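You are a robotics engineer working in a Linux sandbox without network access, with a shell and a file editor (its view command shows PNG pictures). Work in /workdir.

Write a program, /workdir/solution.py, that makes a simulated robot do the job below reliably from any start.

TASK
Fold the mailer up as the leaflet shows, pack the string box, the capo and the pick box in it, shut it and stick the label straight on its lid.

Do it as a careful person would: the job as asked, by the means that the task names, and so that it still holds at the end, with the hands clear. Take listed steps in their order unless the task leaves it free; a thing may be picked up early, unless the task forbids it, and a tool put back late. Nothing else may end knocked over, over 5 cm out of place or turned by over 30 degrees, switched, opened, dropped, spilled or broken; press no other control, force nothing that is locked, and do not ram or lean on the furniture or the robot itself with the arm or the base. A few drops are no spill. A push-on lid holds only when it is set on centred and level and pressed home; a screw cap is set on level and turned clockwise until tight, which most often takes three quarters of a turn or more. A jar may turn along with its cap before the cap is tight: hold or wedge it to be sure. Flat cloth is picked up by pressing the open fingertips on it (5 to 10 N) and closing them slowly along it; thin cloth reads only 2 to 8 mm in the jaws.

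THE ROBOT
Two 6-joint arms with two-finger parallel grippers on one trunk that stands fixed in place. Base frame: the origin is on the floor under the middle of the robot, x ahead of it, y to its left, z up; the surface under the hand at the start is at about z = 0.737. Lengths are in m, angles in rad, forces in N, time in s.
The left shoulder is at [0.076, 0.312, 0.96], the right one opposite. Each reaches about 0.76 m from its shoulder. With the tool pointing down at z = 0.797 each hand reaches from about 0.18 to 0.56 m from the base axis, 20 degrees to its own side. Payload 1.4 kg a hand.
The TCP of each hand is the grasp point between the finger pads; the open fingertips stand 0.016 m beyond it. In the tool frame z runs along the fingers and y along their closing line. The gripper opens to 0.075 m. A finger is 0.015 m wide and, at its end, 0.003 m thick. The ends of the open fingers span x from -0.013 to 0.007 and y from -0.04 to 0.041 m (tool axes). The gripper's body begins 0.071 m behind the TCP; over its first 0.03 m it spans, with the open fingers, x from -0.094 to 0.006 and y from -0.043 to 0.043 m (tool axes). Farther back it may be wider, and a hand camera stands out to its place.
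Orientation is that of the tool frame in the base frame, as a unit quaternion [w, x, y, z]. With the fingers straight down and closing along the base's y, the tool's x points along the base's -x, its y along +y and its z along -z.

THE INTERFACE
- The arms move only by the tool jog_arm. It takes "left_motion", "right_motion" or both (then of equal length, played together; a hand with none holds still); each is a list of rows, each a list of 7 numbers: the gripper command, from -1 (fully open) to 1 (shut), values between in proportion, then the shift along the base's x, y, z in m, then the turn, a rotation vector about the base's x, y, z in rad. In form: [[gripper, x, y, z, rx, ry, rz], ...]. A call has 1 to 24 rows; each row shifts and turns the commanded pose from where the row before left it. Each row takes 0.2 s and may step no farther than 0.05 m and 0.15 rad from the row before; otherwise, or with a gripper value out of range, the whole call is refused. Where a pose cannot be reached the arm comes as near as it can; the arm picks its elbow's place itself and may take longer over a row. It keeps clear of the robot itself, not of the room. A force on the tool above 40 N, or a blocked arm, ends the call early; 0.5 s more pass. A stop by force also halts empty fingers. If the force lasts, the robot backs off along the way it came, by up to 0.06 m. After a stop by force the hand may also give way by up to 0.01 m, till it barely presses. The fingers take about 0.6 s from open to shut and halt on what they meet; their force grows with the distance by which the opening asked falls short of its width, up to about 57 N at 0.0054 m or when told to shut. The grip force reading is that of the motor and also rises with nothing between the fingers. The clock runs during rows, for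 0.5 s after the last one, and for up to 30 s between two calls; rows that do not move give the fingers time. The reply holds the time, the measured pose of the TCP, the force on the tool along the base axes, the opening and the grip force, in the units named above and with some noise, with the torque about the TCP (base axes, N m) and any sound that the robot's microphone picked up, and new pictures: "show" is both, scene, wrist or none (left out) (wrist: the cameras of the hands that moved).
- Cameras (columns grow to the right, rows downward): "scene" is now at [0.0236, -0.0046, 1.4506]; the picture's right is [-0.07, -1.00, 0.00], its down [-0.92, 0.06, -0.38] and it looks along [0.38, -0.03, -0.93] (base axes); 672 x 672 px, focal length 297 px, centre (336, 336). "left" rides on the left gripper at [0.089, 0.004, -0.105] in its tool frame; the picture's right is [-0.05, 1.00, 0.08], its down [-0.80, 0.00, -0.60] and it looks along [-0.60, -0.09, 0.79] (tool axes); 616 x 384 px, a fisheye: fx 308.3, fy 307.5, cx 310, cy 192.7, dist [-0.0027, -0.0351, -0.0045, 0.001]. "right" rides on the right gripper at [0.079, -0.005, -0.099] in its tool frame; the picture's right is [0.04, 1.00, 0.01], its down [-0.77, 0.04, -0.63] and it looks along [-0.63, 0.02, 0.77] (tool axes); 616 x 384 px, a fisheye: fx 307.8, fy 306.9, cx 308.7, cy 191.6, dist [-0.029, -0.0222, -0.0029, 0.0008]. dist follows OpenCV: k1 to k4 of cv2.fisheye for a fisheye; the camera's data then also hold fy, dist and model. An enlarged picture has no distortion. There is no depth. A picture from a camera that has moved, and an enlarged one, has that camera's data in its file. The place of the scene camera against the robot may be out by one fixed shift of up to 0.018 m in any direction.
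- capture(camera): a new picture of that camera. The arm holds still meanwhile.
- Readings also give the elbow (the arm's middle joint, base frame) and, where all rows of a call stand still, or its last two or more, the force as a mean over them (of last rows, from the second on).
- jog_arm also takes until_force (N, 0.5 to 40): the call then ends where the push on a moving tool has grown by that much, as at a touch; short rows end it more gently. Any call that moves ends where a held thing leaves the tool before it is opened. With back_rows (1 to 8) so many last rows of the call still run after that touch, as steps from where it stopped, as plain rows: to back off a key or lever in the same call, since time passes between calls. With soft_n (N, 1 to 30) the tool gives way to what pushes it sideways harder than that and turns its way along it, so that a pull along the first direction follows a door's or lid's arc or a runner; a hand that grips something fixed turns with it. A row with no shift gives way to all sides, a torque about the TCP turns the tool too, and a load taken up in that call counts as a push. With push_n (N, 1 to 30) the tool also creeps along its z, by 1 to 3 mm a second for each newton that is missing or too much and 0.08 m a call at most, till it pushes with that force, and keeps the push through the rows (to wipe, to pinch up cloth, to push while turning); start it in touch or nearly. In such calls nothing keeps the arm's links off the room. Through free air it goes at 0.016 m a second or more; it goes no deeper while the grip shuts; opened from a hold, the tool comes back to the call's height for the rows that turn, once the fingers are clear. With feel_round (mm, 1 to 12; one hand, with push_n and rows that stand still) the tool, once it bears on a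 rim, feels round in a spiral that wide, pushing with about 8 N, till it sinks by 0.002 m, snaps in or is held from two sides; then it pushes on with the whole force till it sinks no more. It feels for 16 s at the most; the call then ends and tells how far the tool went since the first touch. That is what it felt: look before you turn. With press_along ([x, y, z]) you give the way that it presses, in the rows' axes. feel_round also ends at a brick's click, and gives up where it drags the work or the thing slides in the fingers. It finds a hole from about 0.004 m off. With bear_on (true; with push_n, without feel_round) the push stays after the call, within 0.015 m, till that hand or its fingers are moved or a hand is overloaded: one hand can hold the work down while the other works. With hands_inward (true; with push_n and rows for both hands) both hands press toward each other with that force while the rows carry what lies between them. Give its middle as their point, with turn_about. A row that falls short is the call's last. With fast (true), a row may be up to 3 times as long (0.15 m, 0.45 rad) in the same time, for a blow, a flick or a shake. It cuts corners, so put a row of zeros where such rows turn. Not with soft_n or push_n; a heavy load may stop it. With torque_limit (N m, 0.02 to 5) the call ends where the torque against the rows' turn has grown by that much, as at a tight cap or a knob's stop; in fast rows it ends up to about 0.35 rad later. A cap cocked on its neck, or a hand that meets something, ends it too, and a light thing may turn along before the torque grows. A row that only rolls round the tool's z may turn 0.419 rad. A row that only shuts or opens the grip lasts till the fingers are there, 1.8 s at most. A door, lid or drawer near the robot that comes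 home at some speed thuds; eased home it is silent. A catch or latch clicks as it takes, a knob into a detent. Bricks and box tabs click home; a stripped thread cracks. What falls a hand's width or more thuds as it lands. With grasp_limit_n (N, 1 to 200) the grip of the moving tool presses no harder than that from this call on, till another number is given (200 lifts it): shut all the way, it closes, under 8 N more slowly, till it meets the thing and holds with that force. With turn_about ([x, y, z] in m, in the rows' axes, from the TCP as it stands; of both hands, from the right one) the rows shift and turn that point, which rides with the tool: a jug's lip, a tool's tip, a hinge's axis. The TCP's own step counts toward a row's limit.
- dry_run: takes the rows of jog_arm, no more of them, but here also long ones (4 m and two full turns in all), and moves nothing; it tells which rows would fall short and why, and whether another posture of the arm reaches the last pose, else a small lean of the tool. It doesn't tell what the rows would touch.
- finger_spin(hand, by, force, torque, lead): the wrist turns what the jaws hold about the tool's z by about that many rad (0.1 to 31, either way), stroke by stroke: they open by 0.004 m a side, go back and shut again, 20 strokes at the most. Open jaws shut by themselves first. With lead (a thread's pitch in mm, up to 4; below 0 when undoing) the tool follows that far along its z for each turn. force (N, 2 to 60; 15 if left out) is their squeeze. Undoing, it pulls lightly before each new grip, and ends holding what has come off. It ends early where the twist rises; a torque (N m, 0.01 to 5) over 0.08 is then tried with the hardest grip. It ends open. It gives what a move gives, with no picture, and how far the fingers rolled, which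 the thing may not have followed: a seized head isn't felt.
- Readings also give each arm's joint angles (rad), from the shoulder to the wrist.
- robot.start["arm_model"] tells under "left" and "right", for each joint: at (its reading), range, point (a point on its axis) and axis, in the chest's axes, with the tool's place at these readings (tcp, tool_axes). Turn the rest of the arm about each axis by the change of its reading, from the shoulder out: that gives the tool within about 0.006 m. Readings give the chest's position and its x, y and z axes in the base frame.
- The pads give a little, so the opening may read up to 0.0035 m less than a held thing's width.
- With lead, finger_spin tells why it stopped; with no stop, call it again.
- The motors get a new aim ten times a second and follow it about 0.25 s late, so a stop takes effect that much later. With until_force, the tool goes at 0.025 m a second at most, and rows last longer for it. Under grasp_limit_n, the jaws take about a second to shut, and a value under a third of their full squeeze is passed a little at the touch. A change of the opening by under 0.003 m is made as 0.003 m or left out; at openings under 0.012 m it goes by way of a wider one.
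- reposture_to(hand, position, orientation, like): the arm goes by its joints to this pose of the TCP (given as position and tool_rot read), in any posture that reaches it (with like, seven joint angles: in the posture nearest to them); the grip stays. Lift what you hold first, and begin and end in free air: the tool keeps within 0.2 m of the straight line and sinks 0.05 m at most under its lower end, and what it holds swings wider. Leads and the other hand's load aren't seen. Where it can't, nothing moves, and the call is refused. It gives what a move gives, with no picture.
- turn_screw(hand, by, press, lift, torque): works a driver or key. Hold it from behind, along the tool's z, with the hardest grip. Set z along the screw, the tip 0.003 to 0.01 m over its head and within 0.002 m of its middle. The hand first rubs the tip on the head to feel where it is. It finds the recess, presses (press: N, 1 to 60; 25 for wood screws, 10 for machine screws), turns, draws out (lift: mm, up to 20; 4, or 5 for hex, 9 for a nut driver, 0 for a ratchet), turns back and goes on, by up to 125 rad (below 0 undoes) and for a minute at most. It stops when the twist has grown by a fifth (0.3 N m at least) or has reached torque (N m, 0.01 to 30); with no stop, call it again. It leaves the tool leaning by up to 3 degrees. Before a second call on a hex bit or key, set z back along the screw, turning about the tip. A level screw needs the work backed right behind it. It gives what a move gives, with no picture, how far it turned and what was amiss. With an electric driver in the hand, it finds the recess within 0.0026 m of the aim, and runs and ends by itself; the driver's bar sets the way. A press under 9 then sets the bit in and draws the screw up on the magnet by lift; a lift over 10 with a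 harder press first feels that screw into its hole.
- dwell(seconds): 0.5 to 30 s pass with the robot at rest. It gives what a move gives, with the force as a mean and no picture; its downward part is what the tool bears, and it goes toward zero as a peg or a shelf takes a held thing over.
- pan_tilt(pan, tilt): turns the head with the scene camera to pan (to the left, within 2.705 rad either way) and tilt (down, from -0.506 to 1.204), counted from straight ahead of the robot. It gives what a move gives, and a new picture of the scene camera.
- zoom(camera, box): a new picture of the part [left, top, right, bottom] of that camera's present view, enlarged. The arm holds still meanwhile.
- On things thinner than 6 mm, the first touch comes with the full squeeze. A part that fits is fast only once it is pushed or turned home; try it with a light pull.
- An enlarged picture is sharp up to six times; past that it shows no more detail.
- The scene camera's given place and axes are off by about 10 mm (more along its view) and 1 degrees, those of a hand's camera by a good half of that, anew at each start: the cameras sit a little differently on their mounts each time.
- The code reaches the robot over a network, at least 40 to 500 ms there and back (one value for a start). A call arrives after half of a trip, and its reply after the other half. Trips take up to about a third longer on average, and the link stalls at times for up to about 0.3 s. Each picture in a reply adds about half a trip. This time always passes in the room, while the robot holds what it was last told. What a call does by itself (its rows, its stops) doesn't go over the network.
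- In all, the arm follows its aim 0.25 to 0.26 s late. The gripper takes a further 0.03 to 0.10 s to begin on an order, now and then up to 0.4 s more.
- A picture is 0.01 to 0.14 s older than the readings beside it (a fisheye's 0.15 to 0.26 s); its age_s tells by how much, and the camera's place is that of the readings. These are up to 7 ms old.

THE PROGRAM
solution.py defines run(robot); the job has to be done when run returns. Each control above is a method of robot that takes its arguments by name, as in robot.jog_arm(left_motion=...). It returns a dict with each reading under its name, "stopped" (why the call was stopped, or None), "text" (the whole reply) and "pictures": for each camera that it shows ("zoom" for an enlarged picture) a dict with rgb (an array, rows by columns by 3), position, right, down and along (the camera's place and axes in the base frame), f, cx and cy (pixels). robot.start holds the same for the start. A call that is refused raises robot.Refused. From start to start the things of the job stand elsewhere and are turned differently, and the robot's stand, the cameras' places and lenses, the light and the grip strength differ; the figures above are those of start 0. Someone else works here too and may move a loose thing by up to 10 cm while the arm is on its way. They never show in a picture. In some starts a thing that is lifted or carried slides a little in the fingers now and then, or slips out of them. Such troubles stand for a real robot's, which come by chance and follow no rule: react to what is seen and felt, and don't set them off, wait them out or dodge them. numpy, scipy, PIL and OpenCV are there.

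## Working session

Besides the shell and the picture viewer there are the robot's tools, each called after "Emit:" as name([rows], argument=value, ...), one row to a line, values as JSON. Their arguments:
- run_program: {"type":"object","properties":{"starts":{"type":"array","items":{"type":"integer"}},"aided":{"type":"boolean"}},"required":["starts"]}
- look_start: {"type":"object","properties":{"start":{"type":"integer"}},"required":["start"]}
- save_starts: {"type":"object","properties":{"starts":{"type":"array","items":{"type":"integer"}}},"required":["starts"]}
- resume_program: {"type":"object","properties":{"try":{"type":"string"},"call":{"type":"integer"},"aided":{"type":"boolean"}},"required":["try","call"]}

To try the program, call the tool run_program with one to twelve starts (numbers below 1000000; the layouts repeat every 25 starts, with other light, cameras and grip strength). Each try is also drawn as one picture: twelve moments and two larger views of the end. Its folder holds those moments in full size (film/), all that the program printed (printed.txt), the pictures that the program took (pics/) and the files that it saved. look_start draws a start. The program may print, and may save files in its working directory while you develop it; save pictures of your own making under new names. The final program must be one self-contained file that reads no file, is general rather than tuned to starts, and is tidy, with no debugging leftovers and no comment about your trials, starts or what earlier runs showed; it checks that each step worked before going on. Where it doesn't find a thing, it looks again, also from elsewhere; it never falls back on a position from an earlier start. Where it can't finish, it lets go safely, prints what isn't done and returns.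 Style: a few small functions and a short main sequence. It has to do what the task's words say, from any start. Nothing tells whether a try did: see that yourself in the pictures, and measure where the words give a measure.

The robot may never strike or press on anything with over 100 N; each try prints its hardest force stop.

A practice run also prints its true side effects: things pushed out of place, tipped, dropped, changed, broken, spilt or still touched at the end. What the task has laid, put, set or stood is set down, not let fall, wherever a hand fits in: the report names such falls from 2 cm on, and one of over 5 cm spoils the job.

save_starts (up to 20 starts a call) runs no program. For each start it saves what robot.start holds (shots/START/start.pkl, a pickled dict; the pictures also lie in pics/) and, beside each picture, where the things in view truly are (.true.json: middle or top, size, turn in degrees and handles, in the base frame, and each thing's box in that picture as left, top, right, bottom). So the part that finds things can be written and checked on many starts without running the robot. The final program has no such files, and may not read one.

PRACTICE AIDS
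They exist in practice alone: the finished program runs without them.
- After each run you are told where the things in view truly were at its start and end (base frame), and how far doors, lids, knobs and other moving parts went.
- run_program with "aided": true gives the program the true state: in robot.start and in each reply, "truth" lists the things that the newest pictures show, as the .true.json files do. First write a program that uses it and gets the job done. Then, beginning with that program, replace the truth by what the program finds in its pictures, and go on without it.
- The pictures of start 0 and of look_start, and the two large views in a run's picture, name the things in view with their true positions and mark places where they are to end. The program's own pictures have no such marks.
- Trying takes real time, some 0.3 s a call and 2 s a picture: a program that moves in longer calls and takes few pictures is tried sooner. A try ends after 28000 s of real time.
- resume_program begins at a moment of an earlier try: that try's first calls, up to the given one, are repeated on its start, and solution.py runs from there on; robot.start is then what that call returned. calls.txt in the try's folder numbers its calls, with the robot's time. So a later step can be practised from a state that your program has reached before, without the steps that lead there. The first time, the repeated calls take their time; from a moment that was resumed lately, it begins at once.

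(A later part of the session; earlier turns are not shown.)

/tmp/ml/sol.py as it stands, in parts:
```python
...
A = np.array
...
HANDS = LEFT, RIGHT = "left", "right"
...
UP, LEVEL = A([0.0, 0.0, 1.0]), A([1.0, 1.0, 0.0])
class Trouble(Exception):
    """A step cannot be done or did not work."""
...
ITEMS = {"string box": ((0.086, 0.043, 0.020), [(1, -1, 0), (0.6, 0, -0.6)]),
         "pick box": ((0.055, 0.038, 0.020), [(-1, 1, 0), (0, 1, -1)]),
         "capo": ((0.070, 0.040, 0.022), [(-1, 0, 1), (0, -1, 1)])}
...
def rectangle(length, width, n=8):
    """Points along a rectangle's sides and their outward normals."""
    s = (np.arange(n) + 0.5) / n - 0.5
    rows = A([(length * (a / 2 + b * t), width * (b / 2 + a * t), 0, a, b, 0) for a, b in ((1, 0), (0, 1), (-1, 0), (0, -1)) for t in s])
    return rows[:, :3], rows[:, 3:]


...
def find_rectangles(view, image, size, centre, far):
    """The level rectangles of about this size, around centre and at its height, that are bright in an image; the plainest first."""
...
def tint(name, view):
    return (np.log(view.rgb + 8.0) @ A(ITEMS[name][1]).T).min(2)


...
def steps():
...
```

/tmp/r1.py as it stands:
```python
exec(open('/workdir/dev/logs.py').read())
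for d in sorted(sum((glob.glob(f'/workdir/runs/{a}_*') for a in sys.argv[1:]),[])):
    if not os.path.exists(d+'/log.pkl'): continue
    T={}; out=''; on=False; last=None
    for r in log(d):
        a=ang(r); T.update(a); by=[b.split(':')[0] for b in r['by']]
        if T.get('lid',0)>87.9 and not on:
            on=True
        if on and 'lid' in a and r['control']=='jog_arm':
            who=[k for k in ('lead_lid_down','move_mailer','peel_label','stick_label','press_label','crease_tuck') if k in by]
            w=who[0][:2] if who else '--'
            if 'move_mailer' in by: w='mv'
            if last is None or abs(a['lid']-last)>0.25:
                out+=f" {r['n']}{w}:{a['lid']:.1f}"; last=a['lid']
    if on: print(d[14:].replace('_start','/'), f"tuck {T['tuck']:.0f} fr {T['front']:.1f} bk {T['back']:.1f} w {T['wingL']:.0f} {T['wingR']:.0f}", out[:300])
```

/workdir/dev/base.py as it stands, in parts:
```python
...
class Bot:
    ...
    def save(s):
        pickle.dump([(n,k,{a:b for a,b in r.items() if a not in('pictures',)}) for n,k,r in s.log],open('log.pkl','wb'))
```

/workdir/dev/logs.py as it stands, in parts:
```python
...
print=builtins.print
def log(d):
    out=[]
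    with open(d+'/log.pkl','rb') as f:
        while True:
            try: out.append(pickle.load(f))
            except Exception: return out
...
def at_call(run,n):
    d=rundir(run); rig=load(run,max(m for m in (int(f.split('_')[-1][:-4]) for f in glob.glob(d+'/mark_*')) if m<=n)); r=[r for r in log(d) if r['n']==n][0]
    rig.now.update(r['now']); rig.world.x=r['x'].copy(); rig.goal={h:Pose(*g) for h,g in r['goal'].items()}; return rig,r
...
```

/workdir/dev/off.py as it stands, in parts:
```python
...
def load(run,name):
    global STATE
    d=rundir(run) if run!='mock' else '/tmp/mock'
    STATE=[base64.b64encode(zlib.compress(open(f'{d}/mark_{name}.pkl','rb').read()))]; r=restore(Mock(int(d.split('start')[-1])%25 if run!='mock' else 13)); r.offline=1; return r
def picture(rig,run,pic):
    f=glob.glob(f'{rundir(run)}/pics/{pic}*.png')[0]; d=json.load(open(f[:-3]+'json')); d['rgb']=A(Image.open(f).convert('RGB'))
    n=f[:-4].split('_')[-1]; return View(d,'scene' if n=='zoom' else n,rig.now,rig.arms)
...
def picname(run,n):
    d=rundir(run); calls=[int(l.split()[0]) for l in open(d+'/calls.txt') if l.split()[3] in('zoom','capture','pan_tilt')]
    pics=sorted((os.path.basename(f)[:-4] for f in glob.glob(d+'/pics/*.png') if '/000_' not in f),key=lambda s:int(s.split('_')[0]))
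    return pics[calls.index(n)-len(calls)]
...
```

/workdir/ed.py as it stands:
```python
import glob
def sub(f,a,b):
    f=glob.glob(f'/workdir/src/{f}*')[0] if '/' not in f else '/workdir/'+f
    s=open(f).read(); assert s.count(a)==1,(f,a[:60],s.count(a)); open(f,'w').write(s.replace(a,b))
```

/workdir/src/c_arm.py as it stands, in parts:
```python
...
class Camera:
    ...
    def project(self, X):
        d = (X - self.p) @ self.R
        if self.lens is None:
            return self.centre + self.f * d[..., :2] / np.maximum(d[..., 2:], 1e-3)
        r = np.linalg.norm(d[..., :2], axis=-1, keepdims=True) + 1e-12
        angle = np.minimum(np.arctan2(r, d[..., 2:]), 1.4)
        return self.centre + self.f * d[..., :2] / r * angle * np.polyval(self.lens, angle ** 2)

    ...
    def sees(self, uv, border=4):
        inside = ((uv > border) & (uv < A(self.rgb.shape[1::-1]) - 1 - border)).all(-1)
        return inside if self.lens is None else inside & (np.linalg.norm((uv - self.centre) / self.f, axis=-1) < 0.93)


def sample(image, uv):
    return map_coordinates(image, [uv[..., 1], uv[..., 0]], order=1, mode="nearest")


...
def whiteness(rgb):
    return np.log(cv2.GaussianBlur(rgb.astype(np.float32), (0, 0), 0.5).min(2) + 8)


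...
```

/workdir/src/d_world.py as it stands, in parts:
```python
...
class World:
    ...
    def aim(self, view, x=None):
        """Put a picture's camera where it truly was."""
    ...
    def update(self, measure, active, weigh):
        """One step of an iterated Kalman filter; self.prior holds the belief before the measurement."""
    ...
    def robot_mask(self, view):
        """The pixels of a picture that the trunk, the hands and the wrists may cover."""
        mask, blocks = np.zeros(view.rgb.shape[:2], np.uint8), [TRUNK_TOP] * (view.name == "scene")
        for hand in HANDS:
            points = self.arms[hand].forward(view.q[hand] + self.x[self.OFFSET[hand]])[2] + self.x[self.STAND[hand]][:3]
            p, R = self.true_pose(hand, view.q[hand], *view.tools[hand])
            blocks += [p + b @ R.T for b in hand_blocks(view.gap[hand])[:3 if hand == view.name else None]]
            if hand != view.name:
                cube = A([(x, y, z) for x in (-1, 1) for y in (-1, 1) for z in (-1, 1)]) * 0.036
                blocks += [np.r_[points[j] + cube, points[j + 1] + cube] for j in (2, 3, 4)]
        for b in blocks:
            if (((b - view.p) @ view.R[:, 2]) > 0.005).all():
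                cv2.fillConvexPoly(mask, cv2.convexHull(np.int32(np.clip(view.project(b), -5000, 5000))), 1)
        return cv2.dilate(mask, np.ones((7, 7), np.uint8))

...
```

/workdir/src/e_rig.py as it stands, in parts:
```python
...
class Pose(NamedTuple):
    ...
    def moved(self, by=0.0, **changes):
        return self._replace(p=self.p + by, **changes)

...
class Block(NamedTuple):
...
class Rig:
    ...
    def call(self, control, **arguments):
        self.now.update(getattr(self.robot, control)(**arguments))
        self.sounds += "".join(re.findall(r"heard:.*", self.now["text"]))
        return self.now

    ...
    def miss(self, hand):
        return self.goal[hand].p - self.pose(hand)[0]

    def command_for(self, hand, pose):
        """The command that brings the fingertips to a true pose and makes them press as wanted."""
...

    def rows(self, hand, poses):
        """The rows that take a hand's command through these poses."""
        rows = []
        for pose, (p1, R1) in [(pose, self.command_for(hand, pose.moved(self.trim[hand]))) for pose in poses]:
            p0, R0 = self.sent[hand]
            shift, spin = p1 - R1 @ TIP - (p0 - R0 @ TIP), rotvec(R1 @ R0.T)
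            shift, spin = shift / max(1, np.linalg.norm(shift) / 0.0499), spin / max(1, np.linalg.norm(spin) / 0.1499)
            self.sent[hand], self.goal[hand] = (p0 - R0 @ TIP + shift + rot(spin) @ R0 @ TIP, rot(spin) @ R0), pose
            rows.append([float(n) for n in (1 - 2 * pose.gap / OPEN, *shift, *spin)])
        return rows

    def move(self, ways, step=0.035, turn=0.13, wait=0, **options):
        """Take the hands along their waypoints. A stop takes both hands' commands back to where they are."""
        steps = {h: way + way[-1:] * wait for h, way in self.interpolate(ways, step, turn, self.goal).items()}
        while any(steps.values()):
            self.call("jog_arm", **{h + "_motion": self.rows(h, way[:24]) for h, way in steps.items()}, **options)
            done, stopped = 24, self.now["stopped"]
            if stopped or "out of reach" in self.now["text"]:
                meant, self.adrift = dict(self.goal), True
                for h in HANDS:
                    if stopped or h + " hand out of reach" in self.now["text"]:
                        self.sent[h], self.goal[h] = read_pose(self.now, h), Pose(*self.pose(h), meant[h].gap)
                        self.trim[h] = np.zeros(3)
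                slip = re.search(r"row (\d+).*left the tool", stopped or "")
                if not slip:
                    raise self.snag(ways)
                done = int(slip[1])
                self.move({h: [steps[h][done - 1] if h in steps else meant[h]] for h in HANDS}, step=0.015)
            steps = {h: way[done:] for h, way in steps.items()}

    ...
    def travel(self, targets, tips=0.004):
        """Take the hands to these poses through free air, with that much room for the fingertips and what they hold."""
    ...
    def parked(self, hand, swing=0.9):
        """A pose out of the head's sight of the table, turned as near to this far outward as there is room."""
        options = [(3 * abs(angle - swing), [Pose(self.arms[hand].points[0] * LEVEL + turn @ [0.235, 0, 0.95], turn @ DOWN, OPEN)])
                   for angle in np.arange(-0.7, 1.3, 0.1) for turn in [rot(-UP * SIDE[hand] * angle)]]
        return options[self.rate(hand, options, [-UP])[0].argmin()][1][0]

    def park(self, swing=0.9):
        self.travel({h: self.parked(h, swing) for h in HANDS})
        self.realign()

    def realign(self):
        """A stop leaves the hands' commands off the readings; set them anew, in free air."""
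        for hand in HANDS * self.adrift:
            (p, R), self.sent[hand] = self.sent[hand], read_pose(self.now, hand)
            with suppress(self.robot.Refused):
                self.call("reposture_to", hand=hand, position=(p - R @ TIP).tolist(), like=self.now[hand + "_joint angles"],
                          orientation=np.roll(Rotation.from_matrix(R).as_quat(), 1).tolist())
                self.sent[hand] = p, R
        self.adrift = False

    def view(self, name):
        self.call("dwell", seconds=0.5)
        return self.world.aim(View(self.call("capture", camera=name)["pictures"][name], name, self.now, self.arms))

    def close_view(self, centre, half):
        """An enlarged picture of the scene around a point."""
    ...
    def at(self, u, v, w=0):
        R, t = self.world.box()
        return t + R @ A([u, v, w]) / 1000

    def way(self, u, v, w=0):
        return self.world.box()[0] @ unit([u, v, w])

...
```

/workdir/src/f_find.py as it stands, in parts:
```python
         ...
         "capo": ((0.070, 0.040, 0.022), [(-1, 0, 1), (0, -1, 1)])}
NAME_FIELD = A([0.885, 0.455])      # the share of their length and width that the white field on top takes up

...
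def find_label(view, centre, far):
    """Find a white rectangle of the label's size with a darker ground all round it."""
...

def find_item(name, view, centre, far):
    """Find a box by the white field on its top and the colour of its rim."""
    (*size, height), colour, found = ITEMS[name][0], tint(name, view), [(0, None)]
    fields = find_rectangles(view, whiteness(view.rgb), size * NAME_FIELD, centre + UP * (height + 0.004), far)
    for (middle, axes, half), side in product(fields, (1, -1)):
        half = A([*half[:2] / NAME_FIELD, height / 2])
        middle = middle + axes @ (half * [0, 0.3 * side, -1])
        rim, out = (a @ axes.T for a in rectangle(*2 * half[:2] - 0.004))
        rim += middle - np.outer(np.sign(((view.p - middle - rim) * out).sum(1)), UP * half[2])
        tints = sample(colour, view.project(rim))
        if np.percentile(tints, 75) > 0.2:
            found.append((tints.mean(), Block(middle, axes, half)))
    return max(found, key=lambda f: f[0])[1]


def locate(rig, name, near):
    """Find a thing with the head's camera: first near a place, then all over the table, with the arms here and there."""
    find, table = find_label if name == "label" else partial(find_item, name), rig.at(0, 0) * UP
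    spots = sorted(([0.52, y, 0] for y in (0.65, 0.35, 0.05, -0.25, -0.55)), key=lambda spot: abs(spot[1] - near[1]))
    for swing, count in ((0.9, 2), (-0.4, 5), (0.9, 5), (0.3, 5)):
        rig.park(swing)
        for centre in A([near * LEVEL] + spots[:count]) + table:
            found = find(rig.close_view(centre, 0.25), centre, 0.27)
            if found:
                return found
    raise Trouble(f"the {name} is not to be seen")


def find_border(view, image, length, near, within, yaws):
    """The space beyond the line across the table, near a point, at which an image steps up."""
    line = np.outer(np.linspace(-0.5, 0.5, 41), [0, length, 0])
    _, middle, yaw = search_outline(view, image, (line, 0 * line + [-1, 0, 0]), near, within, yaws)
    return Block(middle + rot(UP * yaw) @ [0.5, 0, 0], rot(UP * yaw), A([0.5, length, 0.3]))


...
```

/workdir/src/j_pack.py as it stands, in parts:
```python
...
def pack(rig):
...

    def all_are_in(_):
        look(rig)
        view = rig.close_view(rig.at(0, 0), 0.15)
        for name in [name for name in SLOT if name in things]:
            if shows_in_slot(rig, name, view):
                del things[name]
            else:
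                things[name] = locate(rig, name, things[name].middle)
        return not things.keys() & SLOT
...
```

```bash
cd /workdir && cat > /tmp/t1.py <<'E'
exec(open('/workdir/dev/logs.py').read())
def find_by_colour(name, view, centre, far):
    """Find a box by its colour alone, as when its top glares or lies underneath."""
    size, colour = A(ITEMS[name][0]), cv2.GaussianBlur(tint(name, view), (0, 0), 1)
    for middle, axes, half in find_rectangles(view, colour, size[:2] + size[2] * 0.45, centre + UP * size / 2, far):
        rim, out = (a @ axes.T for a in rectangle(*2 * half[:2]))
        inner, outer = (sample(colour, view.project(middle + rim + by * out)) for by in (-0.003, 0.004))
        yield Block(middle, axes, size / 2), np.median(inner), np.percentile(inner-outer,20), np.median(inner-outer)
import collections; C=collections.Counter(); R=[]
for d in sorted(sum((glob.glob(f'/workdir/runs/{a}*') for a in sys.argv[1:]),[])):
    if not os.path.exists(d+'/log.pkl'): continue
    run=d[14:]; TT={}; marks=sorted(int(f.split('_')[-1][:-4]) for f in glob.glob(d+'/mark_*')); rig=load(run,marks[1]); k=0
    for r in log(d):
        t=r['now'].get('truth') or []; t=t['things'] if isinstance(t,dict) else t
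        for x in t: TT[x['name']]=x
        by=[b.split(':')[0] for b in r['by']]
        if r['control'] not in('zoom',): continue
        who=[b for b in by if b in('locate','_locate')]
        if not who or 'look' in by or r['n']<200: continue
        k+=1
        if k%3!=1 and '136' not in run: continue
        rig.now.update(r['now']); rig.world.x=r['x'].copy()
        v=rig.world.aim(picture(rig,run,picname(run,r['n']))); table=rig.at(0,0)*UP
        ray=v.R@[*((A(v.rgb.shape[1::-1])/2-v.centre)/v.f),1]; c=v.p+ray*(table[2]-v.p[2])/ray[2]
        for n in ITEMS:
            T=A(TT[n]['centre']); vis=bool(v.sees(v.project(T),60)) and np.linalg.norm((T-rig.at(0,0))[:2])>.12
            F=list(find_by_colour(n,v,c,.27)); res='none'
            for j,(f,*m) in enumerate(F):
                e=(f.middle-T)[:2]; ok=np.linalg.norm(e)<.03
                dy=(np.degrees(np.arctan2(f.axes[1,0],f.axes[0,0]))-TT[n]['yaw']+90)%180-90
                R.append((run,r['n'],n,j,ok,np.linalg.norm(e)*1000,dy,*m))
                if j==0: res='ok' if ok else 'WRONG'
            C[(n,vis,res)]+=1
pickle.dump(R,open('/tmp/t1.pkl','wb'))
for k in sorted(C): print(k,C[k])
np.set_printoptions(precision=2,suppress=True,linewidth=200)
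for n in ITEMS:
    for ok in (1,0):
        X=A([r[5:] for r in R if r[2]==n and r[4]==ok])
        if len(X): print(n,ok,len(X)); X[:,1]=abs(X[:,1]); print(np.percentile(X,(0,10,50,90,100),axis=0).T)
for r in R:
    if '136' in r[0] and r[2]=='string box': print(r[:5],A(r[5:]))
E
time python3 /tmp/t1.py 130 126 124 2>&1 | tail -70
```

```text
('capo', False, 'none') 49
('capo', np.False_, 'ok') 2
('capo', np.True_, 'WRONG') 1
('capo', np.True_, 'none') 6
('capo', np.True_, 'ok') 82
('pick box', False, 'none') 46
('pick box', np.False_, 'ok') 2
('pick box', np.True_, 'none') 12
('pick box', np.True_, 'ok') 80
('string box', False, 'none') 86
('string box', np.True_, 'none') 13
('string box', np.True_, 'ok') 41
string box 1 41
[[0.94 1.79 3.63 5.56 7.78]
 [0.01 0.07 0.23 0.43 0.83]
 [0.43 0.54 0.63 0.76 0.88]
 [0.15 0.16 0.27 0.37 0.45]
 [0.19 0.22 0.31 0.43 0.48]]
pick box 1 82
[[ 1.24  1.31  3.23  6.42  7.41]
 [ 0.04  0.07  0.37  0.74 89.76]
 [ 0.23  0.32  0.38  0.57  0.63]
 [ 0.21  0.32  0.43  0.58  0.92]
 [ 0.53  0.59  0.7   0.78  0.97]]
capo 1 84
[[1.1  1.42 3.17 6.17 7.59]
 [0.   0.08 0.31 0.74 1.07]
 [0.18 0.25 0.41 0.51 0.53]
 [0.02 0.79 0.98 1.13 1.21]
 [0.83 0.95 1.07 1.29 1.37]]
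capo 0 4
[[83.25 83.26 85.25 89.08 89.89]
 [ 6.43 12.84 27.96 53.41 64.25]
 [-0.52 -0.52 -0.5  -0.49 -0.48]
 [ 0.13  0.14  0.17  0.19  0.19]
 [ 0.22  0.22  0.23  0.25  0.26]]
('130_start136', 485, 'string box', 0, np.True_) [ 1.79 -0.07  0.57  0.16  0.2 ]
('130_start136', 486, 'string box', 0, np.True_) [ 1.82 -0.07  0.57  0.16  0.19]
('130_start136', 487, 'string box', 0, np.True_) [1.86 0.26 0.57 0.16 0.2 ]
real	0m51.914s
user	0m50.001s
sys	0m3.570s
```

```bash
cd /workdir && cat > /tmp/t2.py <<'E'
exec(open('/workdir/dev/logs.py').read())
run='130_start136'
rig,r=at_call(run,512); v=rig.world.aim(picture(rig,run,picname(run,512)))
T=A([0.393,0.162,0.754]); step=.0004
grid=T+np.stack(np.meshgrid(*[np.arange(-.1,.1,step)]*2,0),-1)[:,:,0]; uv=v.project(grid)
t=sample(cv2.GaussianBlur(tint('string box',v),(0,0),1),uv); w=sample(whiteness(v.rgb),uv)
rgb=np.stack([sample(v.rgb[...,k].astype(float),uv) for k in range(3)],-1).astype(np.uint8)
g=lambda a,lo,hi: cv2.applyColorMap(np.uint8(np.clip((a-lo)/(hi-lo),0,1)*255),cv2.COLORMAP_JET)[...,::-1]
Image.fromarray(np.hstack([rgb,g(t,0,.8),g(w,3,5.6)])).save('/tmp/a.png')
E
python3 /tmp/t2.py
```

```text
(no output)
```

View /tmp/a.png

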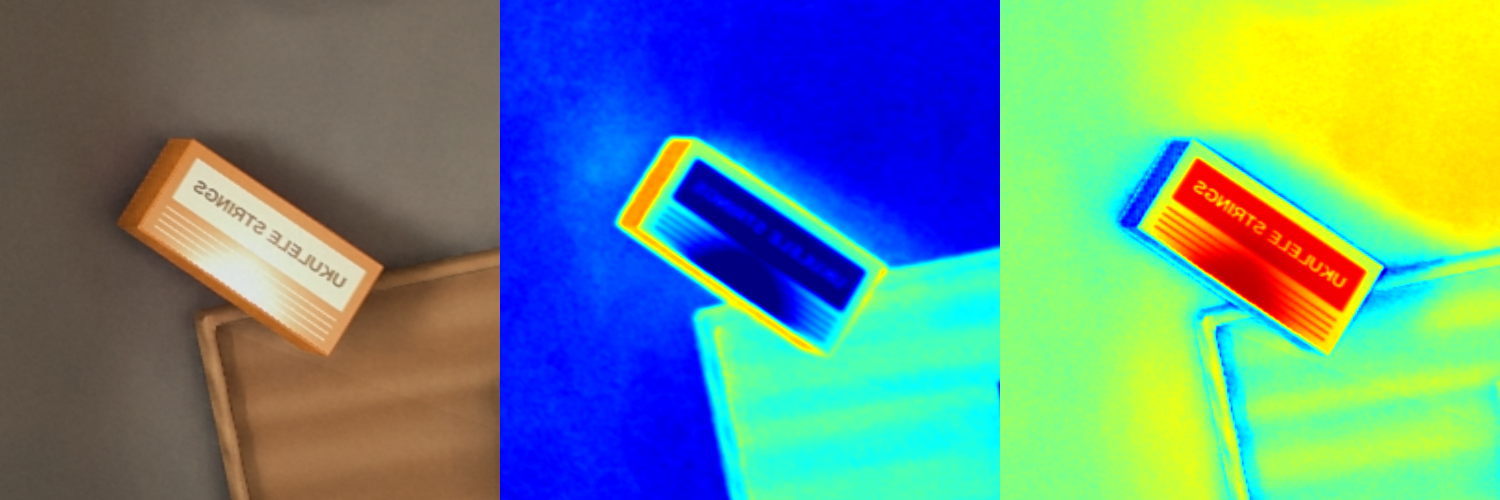

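```bash
cd /workdir && cat > /tmp/e1.py <<'E'
from ed import sub
sub('e_', '''    def rows(self, hand, poses):
        """The rows that take a hand's command through these poses."""
        rows = []
        for pose, (p1, R1) in [(pose, self.command_for(hand, pose.moved(self.trim[hand]))) for pose in poses]:
''', '''    def rows(self, hand, poses, commands):
        """The rows that take a hand through the commands for these poses."""
        rows = []
        for pose, (p1, R1) in zip(poses, commands):
''')
sub('e_', '''            self.call("jog_arm", **{h + "_motion": self.rows(h, way[:24]) for h, way in steps.items()}, **options)
''', '''            commands = {h: [self.command_for(h, pose.moved(self.trim[h])) for pose in way[:24]] for h, way in steps.items()}
            self.call("jog_arm", **{h + "_motion": self.rows(h, steps[h], commands[h]) for h in steps}, **options)
''')
sub('e_', '''        self.travel({h: self.parked(h, swing) for h in HANDS})
        self.realign()
''', '''        self.travel({h: self.parked(h, swing) for h in HANDS})
        if self.adrift or any(np.linalg.norm(self.miss(h)) > 0.02 for h in HANDS):
            self.realign()
''')
sub('e_', "for hand in HANDS * self.adrift:", "for hand in HANDS:")
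sub('f_', '''NAME_FIELD = A([0.885, 0.455])      # the share''', '''NAME_FIELD = A([0.885, 0.455, 1])       # the share''')
s=open('/workdir/src/f_find.py').read()
old=s[s.index('def find_item'):s.index('def find_border')]
sub('f_', old, '''def find_item(name, view, centre, far, roughly=False):
    """Find a box by the white field on its top and the colour of its rim. Roughly, a top that glares or shows no field will do."""
    size, white, colour, found = A(ITEMS[name][0]), whiteness(view.rgb), tint(name, view), [(0, None)]
    top, depth = centre + UP * (size[2] + 0.004), UP * size / 2
    fields = find_rectangles(view, white, (size * NAME_FIELD)[:2], top, far)
    boxes = [Block(b.middle + b.axes[:, 1] * side * b.half[1] - depth, b.axes, b.half / NAME_FIELD + depth) for b in fields for side in (0.66, -0.66)]
    if roughly:
        boxes += [Block(b.middle - depth, b.axes, b.half + depth) for b in find_rectangles(view, white, size[:2], top, far)]
        boxes += [b._replace(half=size / 2) for b in find_rectangles(view, colour, size[:2] + 0.45 * size[2], top - depth, far)]
    for box in boxes:
        rim, out = (a @ box.axes.T for a in rectangle(*2 * box.half[:2] - 0.004))
        rim += box.middle - np.outer(np.sign(((view.p - box.middle - rim) * out).sum(1)), depth)
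        tints = sample(colour, view.project(rim))
        if np.percentile(tints, 75) > 0.2:
            found.append((tints.mean(), box))
    return max(found, key=lambda f: f[0])[1]


def locate(rig, name, near):
    """Find a thing with the head's camera: first near a place, then all over the table, with the arms here and there."""
    spots = sorted(([0.52, y, 0] for y in (0.65, 0.35, 0.05, -0.25, -0.55)), key=lambda spot: abs(spot[1] - near[1]))
    for swing, count, roughly in ((0.9, 2, False), (-0.4, 5, False), (0.9, 5, True), (0.3, 5, True)):
        rig.park(swing)
        for centre in A([near * LEVEL] + spots[:count]) + rig.at(0, 0) * UP:
            view = rig.close_view(centre, 0.25)
            found = find_label(view, centre, 0.27) if name == "label" else find_item(name, view, centre, 0.27, roughly)
            if found:
                return found
    raise Trouble(f"the {name} is not to be seen")


''')
E
PYTHONPATH=. python3 /tmp/e1.py; grep -n "partial\|NAME_FIELD" src/*.py dev/dbg.py dev/mock.py | cut -c1-150; grep -n "\.rows\b\|realign" dev/dbg.py dev/mock.py | head
cat > /tmp/t1.py <<'E'
exec(open('/workdir/dev/logs.py').read())
new=find_item
s=open('/workdir/old/src_130/f_find.py').read(); exec(s[s.index('def find_item'):s.index('def locate')].replace('NAME_FIELD','NAME_FIELD[:2]')); old=find_item
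import collections; C=collections.Counter()
for d in sorted(sum((glob.glob(f'/workdir/runs/{a}*') for a in sys.argv[1:]),[])):
    if not os.path.exists(d+'/log.pkl'): continue
    run=d[14:]; TT={}; marks=sorted(int(f.split('_')[-1][:-4]) for f in glob.glob(d+'/mark_*')); rig=load(run,marks[1]); k=0
    for r in log(d):
        t=r['now'].get('truth') or []; t=t['things'] if isinstance(t,dict) else t
        for x in t: TT[x['name']]=x
        by=[b.split(':')[0] for b in r['by']]
        if r['control'] not in('zoom',): continue
        who=[b for b in by if b in('locate','_locate')]
        if not (who or 'all_are_in' in by and 'look' in by) or r['n']<200: continue
        k+=1
        if k%3!=1 and '136' not in run: continue
        rig.now.update(r['now']); rig.world.x=r['x'].copy()
        v=rig.world.aim(picture(rig,run,picname(run,r['n']))); table=rig.at(0,0)*UP
        ray=v.R@[*((A(v.rgb.shape[1::-1])/2-v.centre)/v.f),1]; c=v.p+ray*(table[2]-v.p[2])/ray[2]
        for n in ITEMS:
            T=A(TT[n]['centre'])
            F=[old(n,v,c,.27),new(n,v,c,.27),new(n,v,c,.27,True)]
            res=tuple('none' if f is None else 'ok' if np.linalg.norm((f.middle-T)[:2])<.015 else 'WRONG' for f in F)
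            if F[0] and F[1] and np.abs(F[0].middle-F[1].middle).max()>2e-4: print('differs',run,r['n'],n)
            C[(n,*res)]+=1
            if 'WRONG' in res or '136' in run and res[1]!=res[2]: print(run,r['n'],n,res,np.round((F[2].middle-T)*1000),np.degrees(np.arctan2(F[2].axes[1,0],F[2].axes[0,0])).round(),TT[n]['yaw'])
for k in sorted(C): print(k,C[k])
E
time python3 /tmp/t1.py 130 126 2>&1 | tail -50
```

```text
src/a_geo.py:3:from functools import cached_property, partial
src/f_find.py:9:NAME_FIELD = A([0.885, 0.455, 1])       # the share of their length and width that the white field on top takes up
src/f_find.py:75:    fields = find_rectangles(view, white, (size * NAME_FIELD)[:2], top, far)
src/f_find.py:76:    boxes = [Block(b.middle + b.axes[:, 1] * side * b.half[1] - depth, b.axes, b.half / NAME_FIELD + depth) for b in fields for side 
src/m_main.py:16:    yield "turning the blank", partial(square_up, wish=FOR_WALLS, within=(1, 1, 0.52))
src/m_main.py:17:    yield "lifting the back wall", partial(raise_wall, wall="back", least=44)
src/m_main.py:19:        yield f"raising the {wall} wall", partial(raise_wall, wall=wall, least=83)
src/m_main.py:20:    yield "squaring the mailer up", partial(square_up, wish=FOR_SIDES, within=(0.025, 0.035, 0.11))
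src/m_main.py:22:        yield f"keeping the {wall} wall up", partial(raise_wall, wall=wall, least=77)
src/m_main.py:24:        yield f"folding the {hand} {wall} ear in", partial(fold_ear, hand=hand, wall=wall)
src/m_main.py:26:        yield f"folding the {hand} side wall", partial(fold_side, hand=hand)
src/m_main.py:28:    yield "squaring the mailer up again", partial(square_up, wish=FOR_LID, within=(0.06, 0.06, 0.25))
126_start123 600 string box ('WRONG', 'WRONG', 'WRONG') [-0. 69.  3.] -1.0 -2.0
130_start136 512 string box ('none', 'none', 'ok') [ 1. -2. -2.] 34.0 -146.0
130_start136 513 string box ('none', 'none', 'ok') [ 1. -2. -2.] 34.0 -146.0
130_start136 514 string box ('none', 'none', 'ok') [ 1. -2. -2.] 34.0 -146.0
130_start136 516 string box ('none', 'none', 'ok') [ 1. -2. -2.] 34.0 -146.0
130_start136 517 string box ('none', 'none', 'ok') [ 0. -2. -2.] 34.0 -146.0
130_start136 518 string box ('none', 'none', 'ok') [ 0. -2. -2.] 34.0 -146.0
130_start136 523 string box ('none', 'none', 'ok') [ 1. -2. -2.] 34.0 -146.0
130_start136 524 string box ('none', 'none', 'ok') [ 1. -2. -2.] 34.0 -146.0
130_start136 525 string box ('none', 'none', 'ok') [ 0. -2. -2.] 34.0 -146.0
130_start136 530 string box ('none', 'none', 'ok') [ 0. -2. -2.] 34.0 -146.0
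130_start136 531 string box ('none', 'none', 'ok') [ 1. -2. -2.] 34.0 -146.0
130_start136 532 string box ('none', 'none', 'ok') [ 0. -2. -2.] 34.0 -146.0
('capo', 'none', 'none', 'none') 35
('capo', 'ok', 'ok', 'ok') 58
('pick box', 'none', 'none', 'none') 27
('pick box', 'ok', 'ok', 'ok') 66
('string box', 'WRONG', 'WRONG', 'WRONG') 1
('string box', 'none', 'none', 'none') 53
('string box', 'none', 'none', 'ok') 12
('string box', 'ok', 'ok', 'ok') 27
real	3m8.534s
user	3m4.858s
sys	0m11.502s
```

```bash
cd /workdir && python3 /tmp/r1.py 130 2>&1 | cut -c1-260; cat src/k_lid.py src/l_label.py src/m_main.py
```

```text
130/126 tuck 90 fr 89.3 bk 91.2 w 88 89  834--:90.9 879--:54.6 891--:55.8 893--:55.1 894--:54.4 895--:52.4 896--:53.6 899--:54.2 900--:63.0 901--:70.2 902--:72.9 903--:74.5 904--:74.8 905--:75.3 906--:77.7 907--:77.2 908--:80.3 909--:85.7 910--:87.8 911--:90.3
130/127 tuck 89 fr 89.2 bk 91.3 w 89 89  718--:90.8
130/129 tuck 88 fr 89.2 bk 91.2 w 88 89  743--:90.8 762mv:91.5 767mv:91.1 799st:90.4 802st:90.7 811--:91.0
130/133 tuck 88 fr 89.3 bk 91.1 w 88 89  854--:90.8 911--:91.1
130/140 tuck 88 fr 89.4 bk 90.9 w 89 89  648--:90.8 691st:91.1 707--:91.4
130/141 tuck 88 fr 89.3 bk 91.1 w 89 89  730--:88.0 731--:88.6 764--:71.3 766--:83.1 786st:86.8 791st:88.3 792st:88.9 802--:90.6 803--:91.0
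130/142 tuck 88 fr 89.3 bk 91.1 w 89 89  865--:88.9 866--:90.9
130/144 tuck 88 fr 89.3 bk 91.1 w 88 89  829--:88.1 830--:90.9 864--:90.5 890st:91.1
130/147 tuck 88 fr 89.4 bk 91.0 w 89 89  789--:89.2 790--:91.1
130/149 tuck 88 fr 89.3 bk 91.1 w 89 89  689--:88.6 690--:90.9
# ---------------------------------------------------------------- the lid

LID = ["lid", "tuck", "wingL", "wingR"]
LID_TOP = 57        # the shut lid's height (mm)


def backstop(rig, hand):
    """The plan by which a hand stands its shut fingers on the table right behind the back wall."""
    s, options = SIDE[hand], []
    for u, tilt, away, far in product((38, 48), (44, 52), (0.02, 0.15), ((0.08, 0.035, 0), (0.045, 0.025, 0.05), (0, 0.02, 0.07))):
        hold = pressing(rig.at(s * u, 74, 1), tilted(rig, (s, away), tilt, (0, -1)), 10)
        near = [hold[0].moved(rig.world.box()[0] @ (A(far) * [s, 1, 1])), hold[0].moved(rig.way(s, 0.4) * 0.01)]
        options.append(((u - 38) / 10 + 5 * away + 30 * far[2], Way(near=near, hold=hold[1:])))
    return options, rig.world.card(["back"])


def wing_options(rig, hand, wanted):
    """Ways to take a wing of the standing lid by its faces from above and bend it in, swinging the mailer round the backstop to meet it."""
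    name, s = "wing" + END[hand], SIDE[hand]
    wing, start, pivot = crease(rig, name, 198), rig.world.angle(name), Hinge(rig.at(-s * 43, 64), s * UP, rig.way(s, 0))
    for lean, swing in product((50, 58, 65), (4, 10, 16)):
        def held(angle, gap=0.0):
            return Pose(wing.at(29, angle), wing.tool(angle, -s * lean, s), gap)
        yield (lean - 50) / 3 + (swing / 8) ** 2, Way(
            pinch=[held(start, 0.04).back(0.05), held(start, 0.04), held(start)],
            bend=[pivot.turned(held(angle), turn) for angle, turn in np.linspace((start, 0), (wanted, swing), 8)[1:]],
            leave=[held(90), held(90, 0.03), held(90, 0.03).back(0.06)])


def tuck_options(rig, hand, wanted):
    """Ways to take the tuck flap by its faces and bend it forward."""
    s, a, b = SIDE[hand], rig.world.angle("lid"), rig.world.angle("tuck")
    for u, lean, camera, peak in product((0, s * 25), (0, 15, 30, 42), (1, -1), wanted - A([0, 9, 18])):
        lid = crease(rig, "lid", u)

        def held(angle, bend, radius=27, gap=0.0):
            return Pose(lid.next(119.5, angle).at(radius, angle + bend), lid.tool(angle + bend, s * lean, camera), gap)
        yield (lean / 30) ** 2 + (wanted - peak) / 4 + abs(u) / 50, Way(
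            pinch=[held(a, b, 75, 0.05), held(a, b, gap=0.05), held(a, b)],
            bend=[held(*angles) for angles in np.linspace((a, b), (-6, peak), 6)[1:]],
            leave=[held(0, 0.58 * peak, radius, gap) for radius, gap in ((27, 0), (27, 0.04), (75, 0.04))])


def fold_flap(rig, hand, name, options, peak, least):
    """Bend a wing or the tuck flap until it stays at the least angle."""
    world = rig.world
    world.release(name)

    def step(tries):
        way = set_to(rig, FOR_LID, hand, lambda: ((options(rig, hand, peak + 5 * tries), world.card(LID)), backstop(rig, OTHER[hand])))
        pinch(rig, hand, way.pinch, 0.02)
        rig.move({hand: way.bend}, step=0.015, wait=22)
        rig.move({hand: way.leave}, step=0.02)
        world.expect(**{name: least + 4})

    def is_bent(tries):
        look(rig, {name: range(0, 111, 4)})
        return world.angle(name) > least - 2 * tries
    persist(rig, f"folding the lid's {'tuck flap' if name == 'tuck' else hand + ' wing'}", step, is_bent)


def nearer_hand(rig):
    return LEFT if rig.at(0, 0)[1] > -0.02 else RIGHT


def shut_options(rig, hand):
    """Ways to push the tuck flap under the lid till their fold is between the fingers, steer it in behind the front wall and press the lid home."""
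    s, a, b = SIDE[hand], rig.world.angle("lid"), min(rig.world.angle("tuck"), 60)
    lid, tense, end = crease(rig, "lid", -s * 40), np.clip(45, a, a + 20), max(26, a - 15)
    # The lid is tipped first: only its spring keeps the flap from running away under the finger.
    stages = [(a, b, 10, 0.055, 0), *np.linspace((tense, b + 10, 10, 0.055, 0.5), (end, 100 + end, end - 19, 0.042, 3.5), 4)]
    for lean, camera, tilt in product((0, 12, 24, 34), (1, -1), (39, 32)):
        def fork(angle, tool, gap):
            return Pose(lid.at(90, angle, -CARD / 2) + gap / 2 * lid.along(tool + 90), lid.tool(tool, s * lean, camera), gap)
        push = [Pose(lid.next(119.5, angle).at(36, angle + bend, -CARD / 2) - gap / 2 * lid.along(tool + 90),
                     lid.tool(tool, s * lean, camera), gap, -force * lid.along(angle + 8)) for angle, bend, tool, gap, force in stages]
        home = [fork(78, 18, 0.036), fork(81, 6, 0.046), fork(83, 0, 0.06), fork(91, 0, 0.06)]
        yield (lean / 20) ** 2 + (39 - tilt) / 2, Way(
            near=[push[0].moved(-far * lid.along(min(a + b, 75) + 110)) for far in (0.06, 0.007)], push=push, lower=[fork(56, 22, 0.036)],
            insert=[fork(56, 22, 0.029), fork(77, tilt, 0.029)], home=home, leave=[home[-1].moved(UP * 0.07)])


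def tuck_in(rig):
    world, hand = rig.world, nearer_hand(rig)
    way = set_to(rig, FOR_LID, hand, lambda: ((shut_options(rig, hand), world.card(LID + ["front"])), backstop(rig, OTHER[hand])))
    rig.move({hand: way.near}, grasp_limit_n=200)
    rig.settle(hand)
    rig.track(hand, way.push, 0.016)
    rig.move({hand: [rig.goal[hand].moved(gap=0.036)]}, wait=3)
    rig.trim[hand] *= 0
    slid = rig.local(rig.pose(OTHER[hand])[0])[1] - 65     # the mailer has gone back to the backstop
    way = way.carried(np.eye(3), rig.way(0, 1) * slid / 1000)
    rig.track(hand, way.lower)
    if np.linalg.norm(rig.miss(hand)) > 0.01:
        raise Trouble("the lid catches on a wall")
    rig.move({hand: way.insert[:1]}, wait=3)
    rig.track(hand, way.insert + way.home)
    rig.move({hand: [way.home[-1].moved(force=-9 * UP)]}, step=0.012, wait=15)
    rig.trim[hand] *= 0
    rig.move({hand: way.leave}, step=0.02)
    world.expect(lid=89, tuck=88)


def is_flush(rig):
    """Whether the lid lies flush: a dark slit runs all along each of its sides, and none of the tuck flap shows in front."""
    view = rig.close_view(rig.at(0, 0), 0.15)
    across = [[rig.at(s * u, v, LID_TOP) for u in np.arange(75, 103, 0.5)] for s, v in product((-1, 1), range(-45, 46, 5))]
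    along = [[rig.at(u, v, LID_TOP) for u in range(-75, -20)] for v in (-54, -30)]
    sides, (front, top) = (sample(whiteness(view.rgb), view.project(A(lines))) for lines in (across, along))
    slits = (np.minimum(sides[:, :-16], sides[:, 16:]) - sides[:, 8:-8]).max(1)
    return np.percentile(slits, 10) > 0.35 and abs(np.median(front - top)) < 0.15


def press_lid(rig, spots, force):
    """Press on these spots (u, v) of the lid, one after the other."""
    hand, options = nearer_hand(rig), []
    for tilt, R in LEANS[::3]:
        presses = [pressing(rig.at(*spot, LID_TOP), R, force)[k] for spot in spots for k in (0, 1, 2, 1, 0)]
        options.append(((tilt / 25) ** 2, [presses[0].moved(UP * 0.04)] + presses))
    way = rig.best({hand: (options, rig.world.card(LID))})[hand]
    rig.travel({hand: way[0]})
    rig.move({hand: way}, step=0.007)


def fold_flaps(rig):
    for hand in (RIGHT, LEFT):
        fold_flap(rig, hand, "wing" + END[hand], wing_options, 155, 82)
    fold_flap(rig, nearer_hand(rig), "tuck", tuck_options, 105, 38)


def shut_lid(rig):
    """Shut the lid unless it is shut. Its tuck flap is to stay short of a right angle, for it holds by springing against the front wall."""
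    world = rig.world

    def step(_):
        if world.angle("lid") > 66:
            press_lid(rig, [(0, -50)], 12)
        else:
            tuck_in(rig)

    def is_shut(_):
        look(rig, {"lid": range(0, 93, 3), "tuck": range(40, 104, 7)})
        return is_flush(rig)
    look(rig)
    if world.angle("lid") < 66 or not is_flush(rig):
        world.release("lid", "tuck")
        if world.angle("lid") < 66 or not is_shut(0):
            persist(rig, "shutting the lid", step, is_shut, 6)
        world.fix(back=90, lid=90, tuck=90, wingL=90, wingR=90)
# ---------------------------------------------------------------- the label

LABEL_U = 17        # where the leaflet has the label (mm)


def peel_options(label):
    """Ways to take the label by the end that juts out from the feeder."""
    edge = Hinge(label.middle - 0.025 * label.axes[:, 0], label.axes[:, 1], -label.axes[:, 0])
    for angle, lean in product((35, 40, 44, 48, 52), (0, -8, 8, 16, 24, 32, 40)):
        grip = Pose(edge.at(5, 35), edge.tool(angle, lean, -1))
        ready = grip.moved(gap=0.062 * np.sin(rad(angle)))
        yield ((angle - 35) / 4) ** 2 + abs(lean) / 4, Way(
            near=[ready.back(0.04), ready.back(0.003)], take=[grip.moved(gap=0.02), grip], peel=[grip.moved(UP * 0.1)])


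def lay_options(rig, grip, label):
    """Ways to lay the held label on the lid, far end first, and to draw the fingers off its near end."""
    square = rig.world.box()[0] @ rot(UP * np.pi / 2) @ label.axes.T @ grip.R
    for tilt in (50, 42, 34):
        R = rot(rig.way(1, 0) * (rad(tilt) - np.arctan2(square[:, 2] @ rig.way(0, 1), -square[2, 2]))) @ square
        lay = [Pose(rig.at(LABEL_U, 46 - r * np.cos(a), LID_TOP + r * np.sin(a)), R) for a, r in np.linspace((rad(92 - tilt), 77), (rad(4), 73), 6)]
        free = lay[-1].moved(R[:, 1] * np.sign(R[2, 1]) * 0.006, gap=0.012)
        yield (50 - tilt) / 4, Way(near=[lay[0].moved(UP * h) for h in (0.07, 0.015)], lay=lay, open=[free],
                                   leave=[free.moved(rig.way(0, -1) * 0.044), free.moved(rig.way(0, -1) * 0.044 + UP * 0.03)])


def peel_label(rig, way):
    label = rig.obstacles["label"]

    def is_on_feeder():
        return is_near(find_label(rig.view(RIGHT), label.middle * LEVEL + rig.at(0, 0) * UP, 0.1), label)
    rig.travel({RIGHT: way[0]})
    make_sure(rig, is_on_feeder(), label.middle)
    rig.move({RIGHT: way.near}, step=0.012)
    rig.settle(RIGHT)
    with suppress(Trouble):     # the pinch may jolt the arm
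        rig.move({RIGHT: way.take}, wait=4, grasp_limit_n=200)
    rig.move({RIGHT: way.take[-1:] + way.peel}, step=0.006)
    rig.realign()
    if rig.gap(RIGHT) < 0.0001 and is_on_feeder():
        raise Trouble("it stays on the feeder")


def stick_label(rig):
    world, things = rig.world, rig.obstacles
    label, feeder = things.pop("label"), things.pop("feeder")
    try:
        peel = rig.best({RIGHT: (list(peel_options(label)), world.card())})[RIGHT]
    finally:
        things.update(label=label, feeder=feeder)

    def plans():
        return {RIGHT: (list(lay_options(rig, peel.take[-1], label)), world.card(LID + ["front"])),
                LEFT: (pin_options(rig, [(0, LABEL_U, 25)], 6, LID_TOP), world.card())}
    make_room(rig, plans, FOR_LID)
    if not is_flush(rig):
        raise Trouble("the lid has come up")
    peel_label(rig, peel)
    world.find(rig.close_view(rig.at(0, 0), 0.25))
    ways = rig.best(plans())
    rig.travel({RIGHT: ways[RIGHT][0]}, 0.07)
    rig.move({RIGHT: ways[RIGHT].near}, step=0.012)
    rig.settle(RIGHT)
    rig.move({RIGHT: ways[RIGHT].lay}, step=0.005)
    rig.travel({LEFT: ways[LEFT][0]})
    take_hold(rig, {LEFT: ways[LEFT]})
    rig.move({RIGHT: ways[RIGHT].open}, wait=3)
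    rig.move({RIGHT: ways[RIGHT].leave}, step=0.005)


def label_lid(rig):
    def is_on(_):
        shut_lid(rig)
        if find_label(rig.close_view(rig.at(0, 0), 0.16), rig.at(0, 0, LID_TOP) - UP * LABEL_HEIGHT, 0.13):
            return True
        note_label(rig, locate(rig, "label", rig.obstacles["label"].middle))
    is_on(0)
    persist(rig, "sticking the label on", lambda _: stick_label(rig), is_on)
    press_lid(rig, [(LABEL_U + u, v) for v, u in product((38, 19, 0, -19, -38), (-17, 17))], 5)
    rig.park()
# ---------------------------------------------------------------- the job

def square_up(rig, wish, within):
    """Bring the mailer, if need be, this near (x, y, yaw) to the best place for what comes next."""
    goal = PLACES[place_dislikes(rig, wish).argmin()]

    def is_square(tries):
        look(rig)
        return (np.cos(rig.world.place() - goal) > np.cos(A(within) * (1 + tries / 2))).all()
    if not is_square(0):
        persist(rig, "squaring the mailer up", lambda _: shift_mailer(rig, goal), is_square)


def steps():
    yield "finding the things", get_bearings
    yield "turning the blank", partial(square_up, wish=FOR_WALLS, within=(1, 1, 0.52))
    yield "lifting the back wall", partial(raise_wall, wall="back", least=44)
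    for wall in FORE:
        yield f"raising the {wall} wall", partial(raise_wall, wall=wall, least=83)
    yield "squaring the mailer up", partial(square_up, wish=FOR_SIDES, within=(0.025, 0.035, 0.11))
    for wall in FORE:
        yield f"keeping the {wall} wall up", partial(raise_wall, wall=wall, least=77)
    for hand, wall in product(HANDS, FORE):
        yield f"folding the {hand} {wall} ear in", partial(fold_ear, hand=hand, wall=wall)
    for hand in HANDS:
        yield f"folding the {hand} side wall", partial(fold_side, hand=hand)
    yield "packing the string box, the capo and the pick box", pack
    yield "squaring the mailer up again", partial(square_up, wish=FOR_LID, within=(0.06, 0.06, 0.25))
    yield "folding the lid's flaps", fold_flaps
    yield "shutting the lid", shut_lid
    yield "sticking the label on", label_lid
    yield "keeping the lid shut", shut_lid


def run(robot):
    rig, to_do = Rig(robot), list(steps())
    try:
        while to_do:
            to_do[0][1](rig)
            del to_do[0]
    except (Trouble, robot.Refused) as trouble:
        with suppress(Trouble, robot.Refused):
            let_go(rig)
        print(f"Stopped: {trouble}. Not done: {', '.join(what for what, _ in to_do)}.")
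```

```bash
cd /workdir && ./tr 130_start126 660 | cut -c1-140 | tail -60;  ./tr 130_start141 640 | cut -c1-140 | tail -30
```

```text
674 done F2/11 err [-6 3 1] tuck=45
679 - shutting the lid 0
710 ! stopped in row 3 (left hand): the held thing left the tool; the commanded pose is now the []
734 peak err [5 9 3] TILT 25 back=87 lid=64 tuck=108 wingR=88
735 ! stopped in row 5 (left hand): the held thing left the tool; the commanded pose is now the []
736 done F22/13 err [67 -1 1] TILT 2 back=90 lid=17 tuck=105 wingR=84
745 look (0.378 0.267 -42) tuck=88~95
746 flush False lid None ~30
746 - shutting the lid 1
746 here inf -> goal (0.43 -0.00 -98) dislike 0
746 MOVE to (0.370 0.240 -43) 
756 done F6/5 err [ -5 -10 -1] 
760 look (0.375 0.249 -42) lid=30 wingL=86~98
760 MOVE to (0.430 0.150 -60) 
769 done F6/6 err [-6 -4 -1] 
773 MOVE to (0.445 0.060 -81) 
782 done F5/6 err [-7 -6 -5] 
786 MOVE to (0.430 -0.000 -98) 
794 done F5/5 err [-5 1 -4] 
834 peak err [ 6 9 -1] lid=91 tuck=92 wingR=89
835 done F14/12 err [ 6 9 -1] 
839 look (0.430 -0.003 -94) wingR=89~83
840 flush True lid None ~110
842 flush True lid None ~90
845 - sticking the label on 0
845 here 49 -> goal (0.43 0.08 -74) dislike 7
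845 MOVE to (0.430 0.080 -74) 
853 done F5/5 
857 look (0.432 0.080 -74) wingL=88~90
858 flush False lid None ~90
858 sticking the label on: the lid has come up
860 done F2/1 
863 flush False lid None ~90
865 flush False lid None ~56
865 - shutting the lid 0
865 here inf -> goal (0.43 -0.00 -98) dislike 0
865 MOVE to (0.430 -0.000 -98) 
874 done F6/6 err [-5 2 -2] 
912 peak err [-3 7 -1] 
913 done F15/12 err [-3 7 0] 
918 flush True lid None ~111
921 - sticking the label on 1
921 here 52 -> goal (0.45 0.08 -74) dislike 9
921 MOVE to (0.450 0.080 -74) 
929 done F6/6 err [-2 1 2] 
934 flush False lid None ~90
934 sticking the label on: the lid has come up
936 done F2/2 
939 flush False lid None ~90
941 flush False lid None ~73
941 - shutting the lid 0
944 done F1/1 
948 flush True lid None ~122
950 - sticking the label on 2
951 flush True lid None ~90
970 done F8/2 tuck=90
975 flush True lid None ~90
988 label seen (array([22.5, 2.3, 57. ]), np.float64(0.6)) true (array([21.4, 2.6, 55. ]), -1.0)
990 flush True lid None ~90
990 END ok t=1924 real 3346 cpu 410 MB 389
660 peak err [-3 5 -4] TILT 2 lid=-1 tuck=-13 wingL=146
661 done F2/12 err [-4 3 -2] tuck=-1 wingL=85
665 - lid's tuck flap 0
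675 peak err [-8 3 1] TILT 2 lid=1 tuck=81
676 done F2/11 err [-7 4 1] front=90 tuck=46
681 - shutting the lid 0
711 ! stopped in row 3 (left hand): the held thing left the tool; the commanded pose is now the []
730 peak err [11 8 1] back=91 lid=88 tuck=92 wingR=89
731 done F23/13 err [22 -3 2] 
738 flush True lid None ~57
740 flush True lid None ~90
742 - sticking the label on 0
742 here 103 -> goal (0.43 -0.00 -74) dislike 5
742 MOVE to (0.430 -0.000 -74) 
751 done F5/4 err [4 2 0] wingL=88
756 flush False lid None ~90
756 sticking the label on: the lid has come up
758 done F1/1 
761 flush False lid None ~90
763 flush False lid None ~74
763 - shutting the lid 0
766 done F2/2 lid=83 tuck=96
770 flush True lid None ~87
772 - sticking the label on 1
773 flush True lid None ~90
792 done F6/4 lid=89 tuck=91
797 flush True lid None ~90
810 label seen (array([17.3, 5.3, 57. ]), np.float64(-0.1)) true (array([17.1, 5.8, 55. ]), 1.0)
812 flush True lid None ~90
812 END ok t=1503 real 2517 cpu 237 MB 309
```

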